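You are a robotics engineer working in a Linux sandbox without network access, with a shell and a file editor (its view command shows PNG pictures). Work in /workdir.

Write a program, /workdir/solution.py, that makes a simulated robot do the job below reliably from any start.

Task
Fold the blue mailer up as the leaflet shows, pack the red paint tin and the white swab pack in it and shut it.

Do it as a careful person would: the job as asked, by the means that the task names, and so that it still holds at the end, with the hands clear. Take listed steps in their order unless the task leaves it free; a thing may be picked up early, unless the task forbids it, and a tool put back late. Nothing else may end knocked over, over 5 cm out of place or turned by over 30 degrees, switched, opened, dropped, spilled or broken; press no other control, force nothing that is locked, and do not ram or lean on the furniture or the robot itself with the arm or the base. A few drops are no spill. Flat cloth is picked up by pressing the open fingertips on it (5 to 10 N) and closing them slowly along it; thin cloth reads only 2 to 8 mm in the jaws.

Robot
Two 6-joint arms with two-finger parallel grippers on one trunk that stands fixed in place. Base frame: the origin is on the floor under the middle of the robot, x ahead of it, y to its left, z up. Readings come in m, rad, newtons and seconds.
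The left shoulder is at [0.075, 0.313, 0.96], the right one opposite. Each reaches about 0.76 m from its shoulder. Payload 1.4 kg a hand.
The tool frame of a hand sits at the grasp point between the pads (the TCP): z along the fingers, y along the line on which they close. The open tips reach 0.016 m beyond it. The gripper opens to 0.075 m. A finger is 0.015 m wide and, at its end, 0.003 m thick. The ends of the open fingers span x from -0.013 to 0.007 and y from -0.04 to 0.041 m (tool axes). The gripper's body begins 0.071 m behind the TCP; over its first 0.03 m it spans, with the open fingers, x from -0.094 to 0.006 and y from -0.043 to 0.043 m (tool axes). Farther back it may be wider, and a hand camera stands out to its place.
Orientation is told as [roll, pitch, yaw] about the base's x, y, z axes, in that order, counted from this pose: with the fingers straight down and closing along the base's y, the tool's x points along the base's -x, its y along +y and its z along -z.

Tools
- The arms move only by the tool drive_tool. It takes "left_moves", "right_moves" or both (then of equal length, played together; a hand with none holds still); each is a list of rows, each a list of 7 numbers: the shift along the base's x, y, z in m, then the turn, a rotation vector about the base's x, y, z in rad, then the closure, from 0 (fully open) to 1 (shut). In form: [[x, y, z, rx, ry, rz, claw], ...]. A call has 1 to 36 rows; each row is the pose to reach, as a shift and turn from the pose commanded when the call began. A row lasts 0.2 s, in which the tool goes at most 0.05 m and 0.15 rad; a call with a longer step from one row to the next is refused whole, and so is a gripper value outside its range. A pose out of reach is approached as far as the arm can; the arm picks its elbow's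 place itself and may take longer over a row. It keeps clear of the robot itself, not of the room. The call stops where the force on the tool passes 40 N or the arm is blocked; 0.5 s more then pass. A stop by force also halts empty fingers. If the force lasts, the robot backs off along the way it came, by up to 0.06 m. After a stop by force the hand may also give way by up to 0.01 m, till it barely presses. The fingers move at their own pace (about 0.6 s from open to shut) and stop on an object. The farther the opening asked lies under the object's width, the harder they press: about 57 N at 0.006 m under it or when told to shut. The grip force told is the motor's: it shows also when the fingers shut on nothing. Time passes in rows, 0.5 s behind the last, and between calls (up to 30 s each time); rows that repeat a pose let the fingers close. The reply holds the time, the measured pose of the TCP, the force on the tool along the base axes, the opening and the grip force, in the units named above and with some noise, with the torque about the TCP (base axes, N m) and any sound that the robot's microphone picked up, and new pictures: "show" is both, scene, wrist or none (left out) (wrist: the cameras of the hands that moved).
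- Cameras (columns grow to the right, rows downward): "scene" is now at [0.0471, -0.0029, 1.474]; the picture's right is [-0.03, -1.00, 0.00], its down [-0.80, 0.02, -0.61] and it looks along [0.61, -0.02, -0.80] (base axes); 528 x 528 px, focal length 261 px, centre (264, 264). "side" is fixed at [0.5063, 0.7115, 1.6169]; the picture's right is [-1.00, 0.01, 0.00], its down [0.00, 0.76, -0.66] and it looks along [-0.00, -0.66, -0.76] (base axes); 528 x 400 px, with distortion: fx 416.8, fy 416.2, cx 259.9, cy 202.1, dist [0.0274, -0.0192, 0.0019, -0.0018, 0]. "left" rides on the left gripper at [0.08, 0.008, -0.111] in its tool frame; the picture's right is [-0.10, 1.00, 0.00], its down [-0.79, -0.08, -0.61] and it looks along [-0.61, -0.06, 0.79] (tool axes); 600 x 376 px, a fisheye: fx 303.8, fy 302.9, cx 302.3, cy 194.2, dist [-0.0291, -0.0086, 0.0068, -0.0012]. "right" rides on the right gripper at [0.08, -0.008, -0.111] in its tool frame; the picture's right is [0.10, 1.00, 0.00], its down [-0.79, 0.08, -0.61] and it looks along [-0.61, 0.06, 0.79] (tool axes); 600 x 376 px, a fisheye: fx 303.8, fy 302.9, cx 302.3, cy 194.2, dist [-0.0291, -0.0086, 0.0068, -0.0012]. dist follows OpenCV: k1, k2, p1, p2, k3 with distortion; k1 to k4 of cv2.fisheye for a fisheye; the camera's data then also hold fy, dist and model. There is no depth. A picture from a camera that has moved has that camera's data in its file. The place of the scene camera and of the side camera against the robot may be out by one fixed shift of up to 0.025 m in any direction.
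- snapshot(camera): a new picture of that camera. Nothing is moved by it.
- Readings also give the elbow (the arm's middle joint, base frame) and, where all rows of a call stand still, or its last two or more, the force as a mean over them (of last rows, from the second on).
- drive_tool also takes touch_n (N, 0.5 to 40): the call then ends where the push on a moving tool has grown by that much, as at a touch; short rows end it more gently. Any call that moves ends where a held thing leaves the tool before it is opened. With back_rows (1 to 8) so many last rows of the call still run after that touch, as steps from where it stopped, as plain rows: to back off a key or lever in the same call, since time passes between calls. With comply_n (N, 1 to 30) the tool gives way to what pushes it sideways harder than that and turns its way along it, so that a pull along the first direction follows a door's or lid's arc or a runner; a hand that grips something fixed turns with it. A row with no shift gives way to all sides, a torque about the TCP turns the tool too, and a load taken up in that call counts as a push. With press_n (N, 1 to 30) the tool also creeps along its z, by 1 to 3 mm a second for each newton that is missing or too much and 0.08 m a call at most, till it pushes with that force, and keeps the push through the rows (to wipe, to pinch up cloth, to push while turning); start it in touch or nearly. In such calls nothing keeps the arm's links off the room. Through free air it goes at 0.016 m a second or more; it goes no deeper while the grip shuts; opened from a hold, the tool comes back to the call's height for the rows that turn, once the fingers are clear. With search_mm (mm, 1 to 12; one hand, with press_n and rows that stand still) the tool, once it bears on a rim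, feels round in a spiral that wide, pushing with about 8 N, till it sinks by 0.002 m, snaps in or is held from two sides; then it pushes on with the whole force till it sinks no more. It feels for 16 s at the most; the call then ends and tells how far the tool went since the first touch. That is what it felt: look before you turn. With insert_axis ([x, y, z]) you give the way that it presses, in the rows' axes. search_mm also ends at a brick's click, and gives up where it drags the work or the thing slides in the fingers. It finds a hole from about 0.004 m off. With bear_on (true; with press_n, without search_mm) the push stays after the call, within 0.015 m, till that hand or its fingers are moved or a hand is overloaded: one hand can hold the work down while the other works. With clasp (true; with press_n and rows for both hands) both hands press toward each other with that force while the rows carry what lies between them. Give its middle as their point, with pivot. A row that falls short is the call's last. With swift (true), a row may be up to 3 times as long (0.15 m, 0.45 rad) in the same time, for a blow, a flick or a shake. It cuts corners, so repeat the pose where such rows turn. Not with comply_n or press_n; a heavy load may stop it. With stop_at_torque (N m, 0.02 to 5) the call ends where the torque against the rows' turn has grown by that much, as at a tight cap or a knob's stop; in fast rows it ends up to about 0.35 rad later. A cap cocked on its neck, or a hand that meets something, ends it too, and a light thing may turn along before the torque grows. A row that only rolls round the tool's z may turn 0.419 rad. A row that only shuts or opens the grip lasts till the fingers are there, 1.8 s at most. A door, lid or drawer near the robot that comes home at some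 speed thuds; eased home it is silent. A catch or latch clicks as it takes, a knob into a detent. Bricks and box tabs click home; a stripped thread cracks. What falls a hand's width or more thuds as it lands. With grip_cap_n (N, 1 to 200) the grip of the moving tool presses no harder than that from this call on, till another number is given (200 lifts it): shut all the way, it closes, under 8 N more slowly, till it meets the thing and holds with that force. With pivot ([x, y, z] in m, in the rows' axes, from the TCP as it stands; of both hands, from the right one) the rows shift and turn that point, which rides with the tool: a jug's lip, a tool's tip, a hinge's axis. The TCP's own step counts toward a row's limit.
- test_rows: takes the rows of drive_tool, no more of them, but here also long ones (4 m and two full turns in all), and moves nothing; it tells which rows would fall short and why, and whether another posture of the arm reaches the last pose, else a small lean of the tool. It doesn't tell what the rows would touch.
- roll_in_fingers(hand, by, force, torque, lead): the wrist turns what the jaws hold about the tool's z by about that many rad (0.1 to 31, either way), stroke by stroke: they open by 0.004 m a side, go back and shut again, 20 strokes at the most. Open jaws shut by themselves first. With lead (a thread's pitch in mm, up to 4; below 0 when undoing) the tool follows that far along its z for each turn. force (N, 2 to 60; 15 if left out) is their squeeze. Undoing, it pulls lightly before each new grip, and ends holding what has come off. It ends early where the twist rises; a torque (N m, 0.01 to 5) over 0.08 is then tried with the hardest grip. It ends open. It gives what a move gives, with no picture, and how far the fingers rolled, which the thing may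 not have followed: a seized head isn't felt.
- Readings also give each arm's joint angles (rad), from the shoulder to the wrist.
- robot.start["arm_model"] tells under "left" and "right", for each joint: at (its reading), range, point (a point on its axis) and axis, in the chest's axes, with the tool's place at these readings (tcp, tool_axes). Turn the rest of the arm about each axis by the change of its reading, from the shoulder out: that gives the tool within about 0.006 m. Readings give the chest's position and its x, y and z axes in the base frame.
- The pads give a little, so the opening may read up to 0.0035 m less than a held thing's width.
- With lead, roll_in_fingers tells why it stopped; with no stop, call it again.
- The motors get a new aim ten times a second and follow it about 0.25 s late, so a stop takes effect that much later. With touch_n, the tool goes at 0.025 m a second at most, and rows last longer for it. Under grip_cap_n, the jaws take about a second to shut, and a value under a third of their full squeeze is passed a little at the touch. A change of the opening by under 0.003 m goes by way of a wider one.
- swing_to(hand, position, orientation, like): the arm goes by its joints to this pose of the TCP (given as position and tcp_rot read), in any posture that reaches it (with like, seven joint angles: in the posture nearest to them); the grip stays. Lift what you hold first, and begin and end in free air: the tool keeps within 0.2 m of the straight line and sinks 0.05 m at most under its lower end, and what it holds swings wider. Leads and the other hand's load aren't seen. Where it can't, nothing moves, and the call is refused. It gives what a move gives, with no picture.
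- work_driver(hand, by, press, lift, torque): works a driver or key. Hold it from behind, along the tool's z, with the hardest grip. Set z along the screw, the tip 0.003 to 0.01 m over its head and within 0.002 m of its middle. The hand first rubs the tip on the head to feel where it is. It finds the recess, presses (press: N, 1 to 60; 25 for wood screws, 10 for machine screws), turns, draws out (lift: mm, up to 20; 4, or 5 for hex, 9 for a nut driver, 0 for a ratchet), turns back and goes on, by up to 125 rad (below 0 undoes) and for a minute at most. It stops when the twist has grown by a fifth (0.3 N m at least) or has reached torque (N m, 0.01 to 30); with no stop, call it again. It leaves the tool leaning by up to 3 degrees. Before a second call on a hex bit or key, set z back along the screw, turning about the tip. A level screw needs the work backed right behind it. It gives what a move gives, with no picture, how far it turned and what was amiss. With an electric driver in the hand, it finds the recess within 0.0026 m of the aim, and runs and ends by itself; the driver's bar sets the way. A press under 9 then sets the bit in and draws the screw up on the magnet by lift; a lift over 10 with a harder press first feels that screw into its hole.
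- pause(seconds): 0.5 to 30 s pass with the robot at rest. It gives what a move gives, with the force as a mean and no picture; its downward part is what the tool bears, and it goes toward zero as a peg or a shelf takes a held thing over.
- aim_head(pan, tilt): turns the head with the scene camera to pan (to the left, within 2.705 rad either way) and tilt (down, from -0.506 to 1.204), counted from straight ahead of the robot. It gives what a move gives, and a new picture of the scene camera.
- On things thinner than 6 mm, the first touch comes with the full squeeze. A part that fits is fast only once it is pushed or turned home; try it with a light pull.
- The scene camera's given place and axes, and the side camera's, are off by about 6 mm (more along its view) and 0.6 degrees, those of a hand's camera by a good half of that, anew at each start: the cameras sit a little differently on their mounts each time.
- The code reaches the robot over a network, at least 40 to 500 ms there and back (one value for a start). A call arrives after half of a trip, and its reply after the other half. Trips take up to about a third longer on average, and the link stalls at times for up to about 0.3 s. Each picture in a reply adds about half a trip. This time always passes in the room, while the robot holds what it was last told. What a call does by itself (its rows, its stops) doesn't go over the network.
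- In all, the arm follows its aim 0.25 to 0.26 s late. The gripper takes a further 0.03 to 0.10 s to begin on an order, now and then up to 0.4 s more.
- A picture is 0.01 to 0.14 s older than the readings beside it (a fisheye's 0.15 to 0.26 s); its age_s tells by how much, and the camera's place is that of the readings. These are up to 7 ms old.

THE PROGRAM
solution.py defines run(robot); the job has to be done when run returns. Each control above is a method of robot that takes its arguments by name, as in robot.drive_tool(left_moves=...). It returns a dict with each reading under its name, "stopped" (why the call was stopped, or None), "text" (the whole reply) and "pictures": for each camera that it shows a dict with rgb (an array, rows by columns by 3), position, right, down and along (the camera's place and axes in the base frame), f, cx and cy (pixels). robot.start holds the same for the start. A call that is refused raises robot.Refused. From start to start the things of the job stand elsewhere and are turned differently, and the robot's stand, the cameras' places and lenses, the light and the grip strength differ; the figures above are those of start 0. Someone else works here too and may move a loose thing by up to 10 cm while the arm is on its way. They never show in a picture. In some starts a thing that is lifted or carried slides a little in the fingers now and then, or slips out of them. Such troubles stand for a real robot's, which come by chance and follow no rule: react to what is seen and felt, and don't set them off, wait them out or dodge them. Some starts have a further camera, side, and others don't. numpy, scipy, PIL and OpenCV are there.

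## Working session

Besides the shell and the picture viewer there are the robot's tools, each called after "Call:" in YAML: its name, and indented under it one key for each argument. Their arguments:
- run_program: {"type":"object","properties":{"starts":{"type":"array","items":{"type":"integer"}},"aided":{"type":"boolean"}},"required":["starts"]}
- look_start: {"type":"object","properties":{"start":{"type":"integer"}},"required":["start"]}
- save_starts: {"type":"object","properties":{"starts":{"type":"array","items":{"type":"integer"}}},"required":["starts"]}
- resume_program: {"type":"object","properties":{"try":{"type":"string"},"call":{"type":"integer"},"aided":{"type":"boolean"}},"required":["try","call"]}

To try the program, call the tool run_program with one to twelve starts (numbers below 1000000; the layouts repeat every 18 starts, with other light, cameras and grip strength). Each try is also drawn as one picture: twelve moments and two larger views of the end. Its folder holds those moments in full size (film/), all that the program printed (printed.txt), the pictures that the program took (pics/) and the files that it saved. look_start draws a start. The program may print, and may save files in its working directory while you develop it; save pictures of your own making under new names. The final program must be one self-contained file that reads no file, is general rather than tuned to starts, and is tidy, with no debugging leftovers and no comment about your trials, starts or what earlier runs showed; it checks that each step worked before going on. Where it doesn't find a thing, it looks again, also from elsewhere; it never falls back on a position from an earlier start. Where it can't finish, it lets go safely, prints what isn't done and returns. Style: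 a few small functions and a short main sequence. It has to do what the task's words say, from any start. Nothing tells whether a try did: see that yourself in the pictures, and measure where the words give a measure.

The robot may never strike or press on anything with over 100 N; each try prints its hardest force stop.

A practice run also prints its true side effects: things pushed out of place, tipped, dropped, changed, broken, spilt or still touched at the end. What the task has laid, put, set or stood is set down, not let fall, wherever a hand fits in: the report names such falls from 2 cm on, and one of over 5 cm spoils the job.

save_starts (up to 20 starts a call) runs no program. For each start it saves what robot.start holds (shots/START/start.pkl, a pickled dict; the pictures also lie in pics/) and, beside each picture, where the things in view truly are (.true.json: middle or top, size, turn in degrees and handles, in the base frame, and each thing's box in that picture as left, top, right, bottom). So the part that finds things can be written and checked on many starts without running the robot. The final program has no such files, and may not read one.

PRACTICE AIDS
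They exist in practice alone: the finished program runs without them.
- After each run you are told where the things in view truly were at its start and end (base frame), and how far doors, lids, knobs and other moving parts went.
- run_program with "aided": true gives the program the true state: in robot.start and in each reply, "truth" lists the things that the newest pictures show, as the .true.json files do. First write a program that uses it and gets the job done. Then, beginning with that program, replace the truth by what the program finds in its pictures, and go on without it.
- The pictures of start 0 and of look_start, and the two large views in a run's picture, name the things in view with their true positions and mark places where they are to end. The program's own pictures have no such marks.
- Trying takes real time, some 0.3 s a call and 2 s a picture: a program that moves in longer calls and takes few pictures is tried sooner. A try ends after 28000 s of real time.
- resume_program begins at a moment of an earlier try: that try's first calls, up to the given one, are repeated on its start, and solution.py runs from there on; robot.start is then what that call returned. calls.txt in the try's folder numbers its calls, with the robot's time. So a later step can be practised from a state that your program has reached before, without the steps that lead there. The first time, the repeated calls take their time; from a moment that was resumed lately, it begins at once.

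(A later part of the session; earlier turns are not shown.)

```bash
cd /workdir; wc -l dev/*.py
```

```text
     9 dev/build.py
     7 dev/build0.py
    42 dev/cal.py
    41 dev/cal2.py
    22 dev/cal3.py
    22 dev/cal4.py
    24 dev/cam.py
   558 dev/core.py
    69 dev/devx.py
    76 dev/dry.py
    20 dev/e1.py
    24 dev/e10.py
    15 dev/e11.py
    19 dev/e12.py
     7 dev/e13.py
    27 dev/e14.py
    22 dev/e15.py
    25 dev/e16.py
    39 dev/e17.py
     9 dev/e18.py
    11 dev/e19.py
    12 dev/e2.py
    12 dev/e20.py
    14 dev/e3.py
    17 dev/e4.py
    10 dev/e5.py
    11 dev/e6.py
     5 dev/e7.py
    18 dev/e8.py
    16 dev/e9.py
    49 dev/fit0.py
    17 dev/fric.py
    33 dev/kin.py
   146 dev/lib0.py
    23 dev/mon.py
    12 dev/ov.py
    72 dev/post.py
   352 dev/steps.py
    16 dev/stiff.py
    18 dev/t1.py
     8 dev/t2.py
     7 dev/t3.py
  1956 total
```

```bash
cd /workdir; cat dev/core.py
```

```text
import re

import cv2
import numpy as np
from scipy.ndimage import map_coordinates
from scipy.spatial.transform import Rotation

HANDS = ('left', 'right')
SIDE = {'left': -1, 'right': 1}
DOWN = np.diag([-1.0, 1.0, -1.0])
UP = np.array([0.0, 0.0, 1.0])
TIP = (0, 0, 16)
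OPEN = 75.0
APEX_X, APEX_Y = 5.0, 2.0


class Trouble(Exception):
    """A step of the job could not be done."""


# ---------------------------------------------------------------- geometry

def cross(a, b):
    a, b = np.asarray(a, float), np.asarray(b, float)
    return a[..., [1, 2, 0]] * b[..., [2, 0, 1]] - a[..., [2, 0, 1]] * b[..., [1, 2, 0]]


def turn(degrees):
    """Rotation matrix of a rotation vector given in degrees."""
    return cv2.Rodrigues(np.radians(np.array(degrees, float)))[0]


def turn_of(matrix):
    return np.degrees(Rotation.from_matrix(matrix).as_rotvec())


def tool(yaw=0, pitch=0, tilt=0):
    """Hand orientation in the mailer's frame. At zero the fingers point down and close along u,
    with the camera in front. pitch swings the fingertips toward +v, tilt toward +u."""
    return turn([0, -tilt, 0]) @ turn([pitch, 0, 0]) @ turn([0, 0, 90 + yaw]) @ DOWN


class Way:
    """A point of a path: the point `at` of the tool goes to `place` and presses there with `force`."""

    def __init__(self, place, hand, gap=0, force=(0, 0, 0), at=TIP):
        self.place, self.force, self.at = (np.array(vector, float) for vector in (place, force, at))
        self.hand, self.gap = hand, gap

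    def but(self, **changes):
        return Way(**{**vars(self), **changes})

    def moved(self, *shift, **changes):
        return self.but(place=self.place + shift, **changes)


# ---------------------------------------------------------------- arms

class Arm:
    """Kinematics of one arm, with a model of its soft, sticky and slightly bent joints."""
    JOINTS = [0, 1, 3, 4, 5, 6]
    STIFFNESS = np.radians([65, 65, 65, 15, 10, 10])        # N m per degree
    FRICTION = np.array([0.22, 0.68, 0.5, 0.45, 0.5, 0.42])  # degrees of lag
    FLEX = np.array([0.08, 0.09, 0.04, 0.3, 0.2, 0.2])      # degrees per N m, not in the readings

    def __init__(self, name, start):
        model, chest = start['arm_model'][name], np.array(start['chest position']) * 1000
        self.name = name
        self.zero = np.degrees(model['at'])[self.JOINTS]
        self.range = np.degrees(model['range'])[self.JOINTS]
        self.points = np.array(model['point'])[self.JOINTS] * 1000 + chest
        self.axes = np.array(model['axis'])[self.JOINTS]
        self.axes /= np.linalg.norm(self.axes, axis=1)[:, None]
        self.tcp = np.array(model['tcp']) * 1000 + chest
        self.frame = Rotation.from_matrix(np.array(model['tool_axes']).T).as_matrix()
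        self.offset = np.zeros(6)
        self.gap = min(OPEN, start[name + '_width'] * 1000)
        self.read(start)
        self.relax()

    def read(self, reply):
        self.reading = np.degrees(reply[self.name + '_joint angles'])[self.JOINTS]
        self.read_pose = (np.array(reply[self.name + '_position']) * 1000,
                          Rotation.from_euler('xyz', reply[self.name + '_tcp_rot']).as_matrix() @ DOWN)
        self.width = reply[self.name + '_width'] * 1000

    def relax(self):
        """The robot has set its aim to where the hand stands."""
        self.aim, self.goal = self.read_pose, self.reading
        self.slack, self.force, self.at = np.zeros(6), np.zeros(3), np.array(TIP, float)

    def forward(self, q):
        rot, shift, points, axes = np.eye(3), np.zeros(3), [], []
        for axis, point, angle in zip(self.axes, self.points, q - self.zero):
            points.append(rot @ point + shift)
            axes.append(rot @ axis)
            step = turn(axis * angle)
            shift, rot = shift + rot @ (point - step @ point), rot @ step
        return rot @ self.tcp + shift, rot @ self.frame, np.array(points), np.array(axes)

    def inverse(self, place, hand, q):
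        """True joint angles for a pose of the TCP, and by how much it is missed.
        The elbow stays bent, because the stretched arm shakes."""
        low, high = (self.range + [3, -3]).T + self.offset
        low[2] = 45
        for _ in range(40):
            p, rot, points, axes = self.forward(q)
            miss = np.r_[place - p, 200 * np.radians(turn_of(hand @ rot.T))]
            if np.linalg.norm(miss) < 0.02:
                break
            jac = np.vstack([cross(axes, p - points).T, 200 * axes.T])
            step = np.degrees(np.linalg.solve(jac.T @ jac + 10 * np.eye(6), jac.T @ miss))
            q = np.clip(q + step * min(1, 20 / np.abs(step).max()), low, high)
        return q, np.linalg.norm(miss)

    def torques(self, q, force, at):
        """Joint torques that the arm's weight brings and that a force at the tool needs."""
        p, rot, points, axes = self.forward(q)
        weight = np.zeros(6)
        for mass, centre, n in ((1.0, points[1:3].mean(0), 2), (1.0, points[2:4].mean(0), 3), (0.35, points[3], 3),
                                (0.35, points[4:].mean(0), 4), (0.8, p + rot @ [-30, 0, -90], 6)):
            weight[:n] -= 9.81 * mass * cross(axes[:n], centre - points[:n])[:, 2]
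        return weight / 1000, cross(axes, p + rot @ at - points) @ force / 1000

    def bent(self, q):
        """True joint angles, but for the fixed offsets."""
        weight, push = self.torques(q, self.force, self.at)
        return q + self.FLEX * (weight - push)

    def pose(self, q=None):
        """True pose of the TCP."""
        return self.forward(self.bent(self.reading if q is None else q) + self.offset)[:2]

    def step(self, place, hand, force, at):
        """Next aim that brings the tool's point `at` truly to `place`, pressing with `force`."""
        q, miss = self.inverse(place - hand @ at, hand, self.bent(self.goal) + self.offset)
        weight, push = self.torques(q, force, at)
        goal = q - self.offset - self.FLEX * (weight - push)
        self.slack = np.clip(self.slack + (goal - self.goal) / 0.15, -1, 1)
        self.goal, self.force, self.at = goal, force, at
        aim = goal + push / self.STIFFNESS + self.FRICTION * self.slack
        return self.forward(np.clip(aim, self.range[:, 0] + 0.5, self.range[:, 1] - 0.5))[:2], miss


# ---------------------------------------------------------------- the mailer

def panels():
    """name: (parent, outward direction, distance of the crease, outline), as the blank lies flat."""
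    def both(half):
        return half + [(-u, v) for u, v in half[::-1]]

    table = {
        'base': (None, None, 0, both([(98, -59), (98, 59)])),
        'front': ('base', (0, -1), 59, both([(95, -59), (95, -123), (10.5, -123), (7.5, -115.5), (0.1, -112.5)])),
        'back': ('base', (0, 1), 59, both([(95, 59), (95, 124)])),
        'lid': ('back', (0, 1), 124, both([(87, 124), (87, 239)])),
        'tuck': ('lid', (0, 1), 239, both([(82, 239), (82, 280), (77, 291), (66, 296)]))}
    ear = [(95, 62.5), (145, 62.5), (148, 65.5), (148, 108), (124, 119.5), (95, 120.5)]
    wing = [(87, 125), (105, 131.5), (118, 143), (130, 158), (142, 177), (142, 215), (87, 231)]
    for hand, s in SIDE.items():
        for name, parent, crease, outline in (
                ('front ear', 'front', 95, [(u, -v) for u, v in ear]),
                ('back ear', 'back', 95, ear),
                ('wing', 'lid', 87, wing),
                ('outer', 'base', 98, [(98, -60), (163.3, -60), (163.3, 60), (98, 60)]),
                ('top', hand + ' outer', 163.3, [(163.3, -56.5), (170, -56.5), (170, 56.5), (163.3, 56.5)]),
                ('inner', hand + ' top', 170, [(170, -56.5), (233, -53.5), (233, 53.5), (170, 56.5)])):
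            table[f'{hand} {name}'] = (parent, (s, 0), crease, [(s * u, v) for u, v in outline])
    return table


def outline_points(outline, spacing=5):
    """Points along an outline, the outward normal at each, and which of them are corners."""
    corners = np.array(outline, float)
    sense = np.sign(cv2.contourArea(corners.astype(np.float32), True))
    points, normals, is_corner = [], [], []
    for a, b in zip(corners, np.roll(corners, -1, 0)):
        length = np.linalg.norm(b - a)
        count = max(1, round(length / spacing))
        for k in range(count):
            points.append([*(a + (b - a) * k / count), 0])
            normals.append([sense * (b - a)[1] / length, -sense * (b - a)[0] / length, 0])
            is_corner.append(k == 0)
    return np.array(points), np.array(normals), np.array(is_corner)


PANELS = panels()
CREASES = [*list(PANELS)[1:], 'base']
OUTLINES = [outline_points(panel[3]) for panel in PANELS.values()]
CORNER = np.concatenate([outline[2] for outline in OUTLINES])
CUTS = np.cumsum([len(outline[0]) for outline in OUTLINES])[:-1]


def panel_frames(angles):
    """For each panel, the rotation and shift from the flat blank to the folded mailer.
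    The angle of the base tells how far the whole is tipped back on the foot of its back wall."""
    tipped, foot = turn([-angles.get('base', 0), 0, 0]), np.array([0, 59, 0])
    frames = {'base': (tipped, 1.5 * UP + foot - tipped @ foot)}
    for name in CREASES[:-1]:
        parent, (du, dv), crease, _ = PANELS[name]
        angle = angles.get(name, 0)
        rot, shift = frames[parent]
        fold, pivot = turn([dv * angle, -du * angle, 0]), crease * np.array([du, dv, 0])
        frames[name] = rot @ fold, shift + rot @ (pivot - fold @ pivot)
    return frames


# ---------------------------------------------------------------- pictures

class Picture:
    """A camera picture, sorted into the mailer's blue, bright background and the rest."""

    def __init__(self, name, data, arm=None):
        self.name, self.data, self.arm = name, data, arm
        self.place = np.array(data['position']) * 1000
        self.axes = np.array([data['right'], data['down'], data['along']], float)
        rgb = data['rgb'].astype(np.float32)
        self.chroma = np.maximum(rgb[..., 2] - rgb[..., 0], -30)
        tint, light = (rgb[..., 2] - rgb[..., 0]) / (rgb.sum(2) + 30), rgb.sum(2)
        self.clear = np.ones(light.shape, np.uint8)
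        self.dark = (tint < 0.06) & (light < 0.55 * np.percentile(light, 85))
        if arm:
            self.joints, self.width = arm.bent(arm.reading), arm.width
            self.read_pose, self.model_pose = arm.read_pose, arm.forward(arm.reading)[:2]
            self.hide_fingers()
        self.blue = ((tint > 0.09) * self.clear).astype(np.float32)
        self.ground = ((tint < 0.01) * (light > 0.4 * np.percentile(light, 80)) * self.clear).astype(np.float32)
        self.vote = (self.blue - self.ground)[::2, ::2]

    def hide_fingers(self):
        place, hand = self.read_pose
        sections = ((16, -9, 3), (-12, -30, 9), (-37, -55, 20), (-55, -94, 28), (-80, -94, 28))
        parts = [[(x, s * (self.width / 2 + y), z) for z, back, thick in sections for x in (6, back)
                  for y in (0, thick)] for s in (-1, 1)]
        parts.append([(x, y, z) for x in (10, -94) for y in np.linspace(-58, 58, 7) for z in (-66, -105)])
        for part in parts:
            pixels = self.project(np.array(part) @ hand.T + place, self.place, self.axes)
            cv2.fillConvexPoly(self.clear, cv2.convexHull(pixels.astype(np.int32)), 0)
        self.clear = cv2.erode(self.clear, np.ones((21, 21), np.uint8))

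    def fingertips(self, errors):
        """Pixels of the two fingertips, given the errors of the camera's mount."""
        place, hand = self.read_pose
        tips = np.array([(APEX_X, s * (self.width / 2 + APEX_Y), 16) for s in (-1, 1)]) @ hand.T + place
        return self.project(tips, self.place + hand @ errors[3:6], self.axes @ turn(hand @ errors[:3]).T)

    def find_fingertips(self):
        """Pixels at which the two dark fingers end."""
        solid = cv2.morphologyEx(self.dark.astype(np.uint8), cv2.MORPH_OPEN, np.ones((3, 3), np.uint8))
        found = []
        for column, row in self.fingertips(np.zeros(6)).astype(int):
            labels = cv2.connectedComponents(solid[row - 35:row + 45, column - 40:column + 40])[1]
            rows, columns = np.nonzero(labels == np.bincount(labels[-1], minlength=2)[1:].argmax() + 1)
            top = rows <= rows.min() + 2 if len(rows) else []
            found.append((columns[top].mean() + column - 40, rows.min() + row - 35) if len(rows) else (np.nan,) * 2)
        return np.array(found)

    def camera(self, errors):
        """True place and axes of the camera, given the errors of its mount and of its arm's joints."""
        if not self.arm:
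            return self.place + errors[3:6], self.axes @ turn(errors[:3]).T
        (p0, r0), (p1, r1) = self.model_pose, self.arm.forward(self.joints + errors[6:12])[:2]
        place, hand = self.read_pose
        swing = r1 @ r0.T
        return (place + p1 - p0 + swing @ (self.place - place + hand @ errors[3:6]),
                self.axes @ (swing @ turn(hand @ errors[:3])).T)

    def project(self, points, place, axes):
        data = self.data
        x, y, z = np.moveaxis((points - place) @ axes.T, -1, 0)
        if data.get('model') == 'fisheye':
            radius = np.hypot(x, y) + 1e-9
            angle = np.arctan2(radius, z)
            scale = angle * np.polyval([*data['dist'][::-1], 1], np.minimum(angle, 1.3) ** 2) / radius
        else:
            scale = 1 / np.maximum(z, 1)
        return np.stack([data['cx'] + data['f'] * x * scale, data['cy'] + data.get('fy', data['f']) * y * scale], -1)

    def cover(self, pixels, scale=1.0):
        """Mask of the mailer's panels, whose outline points lie at these pixels."""
        mask = np.zeros(np.ceil(np.array(self.blue.shape) * scale).astype(int), np.uint8)
        for outline in np.split(np.clip(pixels * scale * 8, -3e4, 3e4).astype(np.int32), CUTS):
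            cv2.fillPoly(mask, [outline], 1, shift=3)
        return mask

    def find_edges(self, pixels, normals, reach):
        """Along each normal, the distance to where blue gives way to background, and whether it does."""
        span = np.arange(-reach.max() - 4, reach.max() + 4, 0.5)
        where = pixels[:, None] + span[:, None] * normals[:, None]
        chroma, blue, ground = (map_coordinates(layer, [where[..., 1], where[..., 0]], order=1)
                                for layer in (self.chroma, self.blue, self.ground))
        fall = (chroma[:, 6:-10] - chroma[:, 10:-6]) * (blue[:, 3:-13] > 0.5)
        fall *= (np.maximum(ground[:, 13:-3], ground[:, 16:]) > 0.5) * (np.abs(span[8:-8]) <= reach[:, None])
        best = (fall / (1 + (span[8:-8] / reach[:, None]) ** 2)).argmax(1)
        return span[8:-8][best], fall.max(1) > 5


class Belief:
    """Kalman estimate of the arms' and cameras' errors, the mailer's pose and its crease angles."""
    CAMERA = {'left': np.arange(12), 'right': np.arange(12, 24), 'scene': np.arange(24, 30)}
    SHAKE, TRUNK, POSE = np.arange(30, 36), np.arange(36, 42), np.arange(42, 46)
    BLEED = {'left': 46, 'right': 47, 'scene': 48}
    ANGLES = np.arange(49, 49 + len(CREASES))

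    def __init__(self):
        hand = [0.3] * 3 + [3, 3, 5] + [2, 1, 1, 3, 2, 2.5]
        scene, trunk = [0.7] * 3 + [14] * 3, [0.5, 0.7, 3, 4, 4, 4]
        spread = hand * 2 + scene + [0] * 6 + trunk + [0, 0, 20, 0] + [0.15, 0.15, 0.3] + [0.05] * len(CREASES)
        self.mean, self.cov = np.zeros(len(spread)), np.diag(np.square(spread))
        self.mean[self.POSE] = 400, 0, 740, -90
        self.mean[list(self.BLEED.values())] = 0.1, 0.1, 1.2
        self.mean[self.TRUNK[1]] = 0.7
        self.random = np.random.default_rng(0)

    def angles(self, x=None):
        return dict(zip(CREASES, (self.mean if x is None else x)[self.ANGLES]))

    def from_room(self, place, axes, x):
        """A pose in the room, in the frame that the arms stand in."""
        swing, chest = turn(x[self.TRUNK[:3]]), 960 * UP
        return swing @ (place - chest) + chest + x[self.TRUNK[3:]], swing @ axes

    def frame(self, x=None):
        """Origin and axes of the mailer: u to its right, v toward its lid, w up."""
        x = self.mean if x is None else x
        return self.from_room(x[self.POSE[:3]], turn(x[self.POSE[3]] * UP), x)

    def reset(self, index, value, spread):
        self.cov[index, :] = self.cov[:, index] = 0
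        self.mean[index], self.cov[index, index] = value, np.square(spread)

    def expect(self, crease, angle, spread):
        self.reset(self.ANGLES[CREASES.index(crease)], angle, spread)

    def loosen(self, shift, yaw):
        index = self.POSE[[0, 1, 3]]
        self.cov[index, index] += np.square([shift, shift, yaw])

    def camera(self, picture, x=None):
        x = self.mean if x is None else x
        errors = x[self.CAMERA[picture.name]]
        if picture.arm:
            return picture.camera(errors + np.r_[np.zeros(6), x[self.SHAKE]])
        place, axes = picture.camera(errors)
        place, axes = self.from_room(place, axes.T, x)
        return place, axes.T

    def pixels(self, picture, x, outward=0):
        """Where the outlines of the panels' visible faces lie in a picture."""
        place, axes = self.camera(picture, x)
        origin, frame = self.frame(x)
        eye, points = (place - origin) @ frame, []
        for (rot, shift), (flat, normals, _) in zip(panel_frames(self.angles(x)).values(), OUTLINES):
            face = 1.5 * np.clip((eye - shift) @ rot[:, 2] / 1.5, -1, 1)
            points.append((flat + outward * normals + face * UP) @ rot.T + shift)
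        return picture.project(np.concatenate(points) @ frame.T + origin, place, axes)

    def overlap(self, picture, x):
        return float(picture.vote[picture.cover(self.pixels(picture, x), 0.5) > 0].sum())

    def search(self, pictures, root, rounds=7, count=70):
        """Rough fit: the state, in units of its spread, at which the panels best cover the blue."""
        centre, width, best = np.zeros(len(root)), 1.0, (-np.inf, None)
        for _ in range(rounds):
            tries = centre + width * self.random.standard_normal((count, len(root)))
            tries[0] = centre
            scores = np.array([sum(self.overlap(p, self.mean + root @ z) for p in pictures) for z in tries])
            order = np.argsort(-scores)
            best = max(best, (scores[order[0]], tries[order[0]]), key=lambda pair: pair[0])
            centre, width = (tries[order[:5]].mean(0) + best[1]) / 2, width * 0.65
        return best[1]

    def edge_terms(self, picture, x, root, reach):
        """Misfit of the mailer's outline in a picture (pixels) and its derivative by the state."""
        pixels = self.pixels(picture, x)
        along = np.concatenate([np.roll(p, -1, 0) - p for p in np.split(pixels, CUTS)])
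        normals = along[:, ::-1] * [1, -1] / (np.linalg.norm(along, axis=1)[:, None] + 1e-9)
        normals *= np.where(((self.pixels(picture, x, 1) - pixels) * normals).sum(1) < 0, -1, 1)[:, None]
        free = 1 - picture.cover(pixels).astype(np.float32)
        use = ~CORNER & (np.linalg.norm(along, axis=1) > 0.5)
        for distance in (2.5, 5):
            use &= map_coordinates(free, (pixels + distance * normals).T[::-1], order=0) > 0
        jac = np.zeros((use.sum(), len(x)))
        if not use.any():
            return np.zeros(0), jac
        for i in np.r_[self.CAMERA[picture.name], self.SHAKE, self.TRUNK, self.POSE, self.ANGLES]:
            moved = self.pixels(picture, x + 0.01 * np.eye(len(x))[i])
            jac[:, i] = ((moved - pixels) * normals)[use].sum(1) / 0.01
        jac[:, self.BLEED[picture.name]] = -1
        jac, pixels = jac @ root, pixels - x[self.BLEED[picture.name]] * normals
        reach = np.minimum(reach, 3 + 3 * np.linalg.norm(jac, axis=1))
        misfit, found = picture.find_edges(pixels[use], normals[use], reach)
        return misfit[found], jac[found]

    def fit_mount(self, pictures):
        """Place a hand's camera by where it sees that hand's own open fingertips."""
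        picture, index = pictures[0], self.CAMERA[pictures[0].name][:6]
        seen = np.nanmedian([p.find_fingertips() for p in pictures], axis=0)
        expected, jac = picture.fingertips(self.mean[index]), np.zeros((4, len(self.mean)))
        for i, change in zip(index, np.eye(6)):
            jac[:, i] = (picture.fingertips(self.mean[index] + 0.1 * change) - expected).ravel() / 0.1
        misfit, spread = (seen - expected).ravel(), jac @ self.cov @ jac.T + 2 * np.eye(4)
        if misfit @ np.linalg.solve(spread, misfit) < 30:
            gain = self.cov @ jac.T @ np.linalg.inv(spread)
            self.mean, self.cov = self.mean + gain @ misfit, self.cov - gain @ jac @ self.cov

    def update(self, pictures, rough=False):
        """Fit the state to pictures. Returns how many outline points of each agree with it."""
        self.reset(self.SHAKE, 0, 0.15)
        values, vectors = np.linalg.eigh(self.cov)
        root = vectors * np.sqrt(np.maximum(values, 0))
        z = self.search(pictures, root) if rough else np.zeros(len(root))
        for reach in (18, 12, 8, 5, 3, 3):
            terms = [self.edge_terms(picture, self.mean + root @ z, root, reach) for picture in pictures]
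            misfit, jac = (np.concatenate(part) for part in zip(*terms))
            step = np.zeros(len(z))
            for _ in range(5):
                weight = 0.3 / (1 + ((misfit - jac @ step) / max(0.8, reach / 5)) ** 2) / max(1, reach / 5) ** 2
                normal = jac.T @ (jac * weight[:, None]) + np.eye(len(z))
                step = np.linalg.solve(normal, jac.T @ (weight * misfit) - z)
            z = z + step
        self.mean, self.cov = self.mean + root @ z, root @ np.linalg.solve(normal, root.T)
        return [int((np.abs(misfit) < 1.5).sum()) for misfit, _ in terms]


# ---------------------------------------------------------------- the robot

class Worker:
    """Moves both hands in the mailer's frame and keeps the belief up to date."""

    def __init__(self, robot):
        self.robot = robot
        self.arms = {name: Arm(name, robot.start) for name in HANDS}
        self.belief = Belief()

    def tip(self, name, at=TIP):
        """Where a point of a hand truly is, in the mailer's frame."""
        (place, hand), (origin, frame) = self.arms[name].pose(), self.belief.frame()
        return (place + hand @ at - origin) @ frame

    def here(self, name, at=None):
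        """The last path point of a hand."""
        arm, (origin, frame) = self.arms[name], self.belief.frame()
        place, hand = arm.pose(arm.goal)
        at = arm.at if at is None else np.array(at, float)
        return Way((place + hand @ at - origin) @ frame, frame.T @ hand, arm.gap, arm.force @ frame, at)

    def leg(self, ends, speed):
        """Aims, row by row, for the hands to go straight to these path points together."""
        origin, frame = self.belief.frame()
        starts = {name: self.here(name, end.at) for name, end in ends.items()}
        swings = {name: turn_of(end.hand @ starts[name].hand.T) for name, end in ends.items()}
        count = int(np.ceil(max(max(np.linalg.norm(end.place - starts[name].place) / speed,
                                    np.linalg.norm(swings[name]) / min(6.5, speed * 0.6),
                                    np.linalg.norm(end.force - starts[name].force) / 4, 0.1)
                                for name, end in ends.items())))
        rows = []
        for share in np.arange(1, count + 1) / count:
            row = {}
            for name, end in ends.items():
                arm, start = self.arms[name], starts[name]
                place = start.place + share * (end.place - start.place)
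                force = start.force + share * (end.force - start.force)
                aim, miss = arm.step(origin + frame @ place, frame @ turn(share * swings[name]) @ start.hand,
                                     frame @ force, start.at)
                self.note_miss(name, miss)
                arm.gap = start.gap + share * (end.gap - start.gap)
                row[name] = (*aim, arm.gap)
            rows.append(row)
        return rows

    def note_miss(self, name, miss):
        pass

    def move(self, speed=30, hold=0, **paths):
        """Drive the hands along paths, point by point together; speed is in mm a row."""
        options = {key: paths.pop(key) for key in list(paths) if key not in HANDS}
        rows = []
        for i in range(max(map(len, paths.values()))):
            rows += self.leg({name: path[i] for name, path in paths.items() if i < len(path)},
                             speed[min(i, len(speed) - 1)] if np.ndim(speed) else speed)
        last, fine = {name: (*self.arms[name].aim, self.arms[name].gap) for name in paths}, []
        for row in rows + [{}] * hold:
            row = {**last, **row}
            swings = {name: turn_of(row[name][1] @ last[name][1].T) for name in row}
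            count = int(1 + max(max(np.linalg.norm(row[name][0] - last[name][0]) / 48,
                                    np.linalg.norm(swings[name]) / 8.4) for name in row))
            for share in np.arange(1, count + 1) / count:
                fine.append({name: (last[name][0] + share * (row[name][0] - last[name][0]),
                                    turn(share * swings[name]) @ last[name][1], row[name][2]) for name in row})
            last = row
        for i in range(0, len(fine), 36):
            self.send(fine[i:i + 36], options)

    def send(self, rows, options):
        """One call of the robot. Card that gives way between the fingers ends it early: then go on."""
        stay = {name: (*arm.aim, arm.gap) for name, arm in self.arms.items()}
        for _ in range(4):
            moves = {}
            for name in rows[0]:
                place, hand = self.arms[name].aim
                moves[name + '_moves'] = [[*map(float, (row[name][0] - place) / 1000),
                                           *map(float, np.radians(turn_of(row[name][1] @ hand.T))),
                                           float(np.clip(1 - row[name][2] / OPEN, 0, 1))] for row in rows]
            reply = self.reply = self.robot.drive_tool(**moves, **options)
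            for name, arm in self.arms.items():
                arm.read(reply)
                arm.aim = arm.read_pose if reply['stopped'] else rows[-1].get(name, stay[name])[:2]
            done = re.search(r'row (\d+).*left the tool', reply['stopped'] or '')
            if not done:
                break
            rows = [{**stay, **row} for row in rows[max(0, int(done[1]) - 2):]]
        if reply['stopped']:
            for arm in self.arms.values():
                arm.relax()
        if reply['stopped'] or 'out of reach' in reply['text']:
            raise Trouble('a hand was stopped')

    def settle(self):
        """With both hands in free air, take out what is left between the aims and the hands."""
        for arm in self.arms.values():
            (p0, r0), (p1, r1) = arm.forward(arm.goal)[:2], arm.forward(arm.reading)[:2]
            if np.linalg.norm(p1 - p0) > 3.5:
                arm.aim, arm.goal = (arm.aim[0] + p1 - p0, r1 @ r0.T @ arm.aim[1]), arm.reading

    def picture(self, name):
        return Picture(name, self.robot.snapshot(camera=name)['pictures'][name], self.arms.get(name))

    def look(self, *cameras, rough=False):
        """Fit the belief to new pictures; returns how many outline points agree in each."""
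        self.pictures = [self.picture(name) for name in cameras]
        support = [self.belief.update([picture], rough)[0] for picture in self.pictures]
        self.recalibrate()
        return support

    def recalibrate(self):
        for name, arm in self.arms.items():
            arm.offset = self.belief.mean[Belief.CAMERA[name][6:]]


def find_blank(worker):
    """First guess at the flat blank's pose from the scene camera, then a fit to its outline."""
    belief, picture = worker.belief, worker.picture('scene')
    count, labels, stats, _ = cv2.connectedComponentsWithStats(picture.blue.astype(np.uint8))
    if count < 2:
        return False
    rows, columns = np.nonzero(labels == 1 + stats[1:, cv2.CC_STAT_AREA].argmax())
    data = picture.data
    rays = np.c_[(columns - data['cx']) / data['f'], (rows - data['cy']) / data['f'], np.ones(len(rows))] @ picture.axes
    depths = (belief.mean[belief.POSE[2]] - picture.place[2]) / np.minimum(rays[:, 2], -0.1)
    middle = np.average(picture.place + depths[:, None] * rays, axis=0, weights=depths ** 3)
    guesses = []
    for yaw in range(-180, 180, 6):
        x = belief.mean.copy()
        x[belief.POSE[[0, 1, 3]]] = *(middle - turn(yaw * UP) @ [0, 55, 0])[:2], yaw
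        guesses.append((belief.overlap(picture, x), *x[belief.POSE[[0, 1, 3]]]))
    belief.reset(belief.POSE[[0, 1, 3]], max(guesses)[1:], [30, 30, 6])
    return belief.update([picture], rough=True)[0] > 120
```

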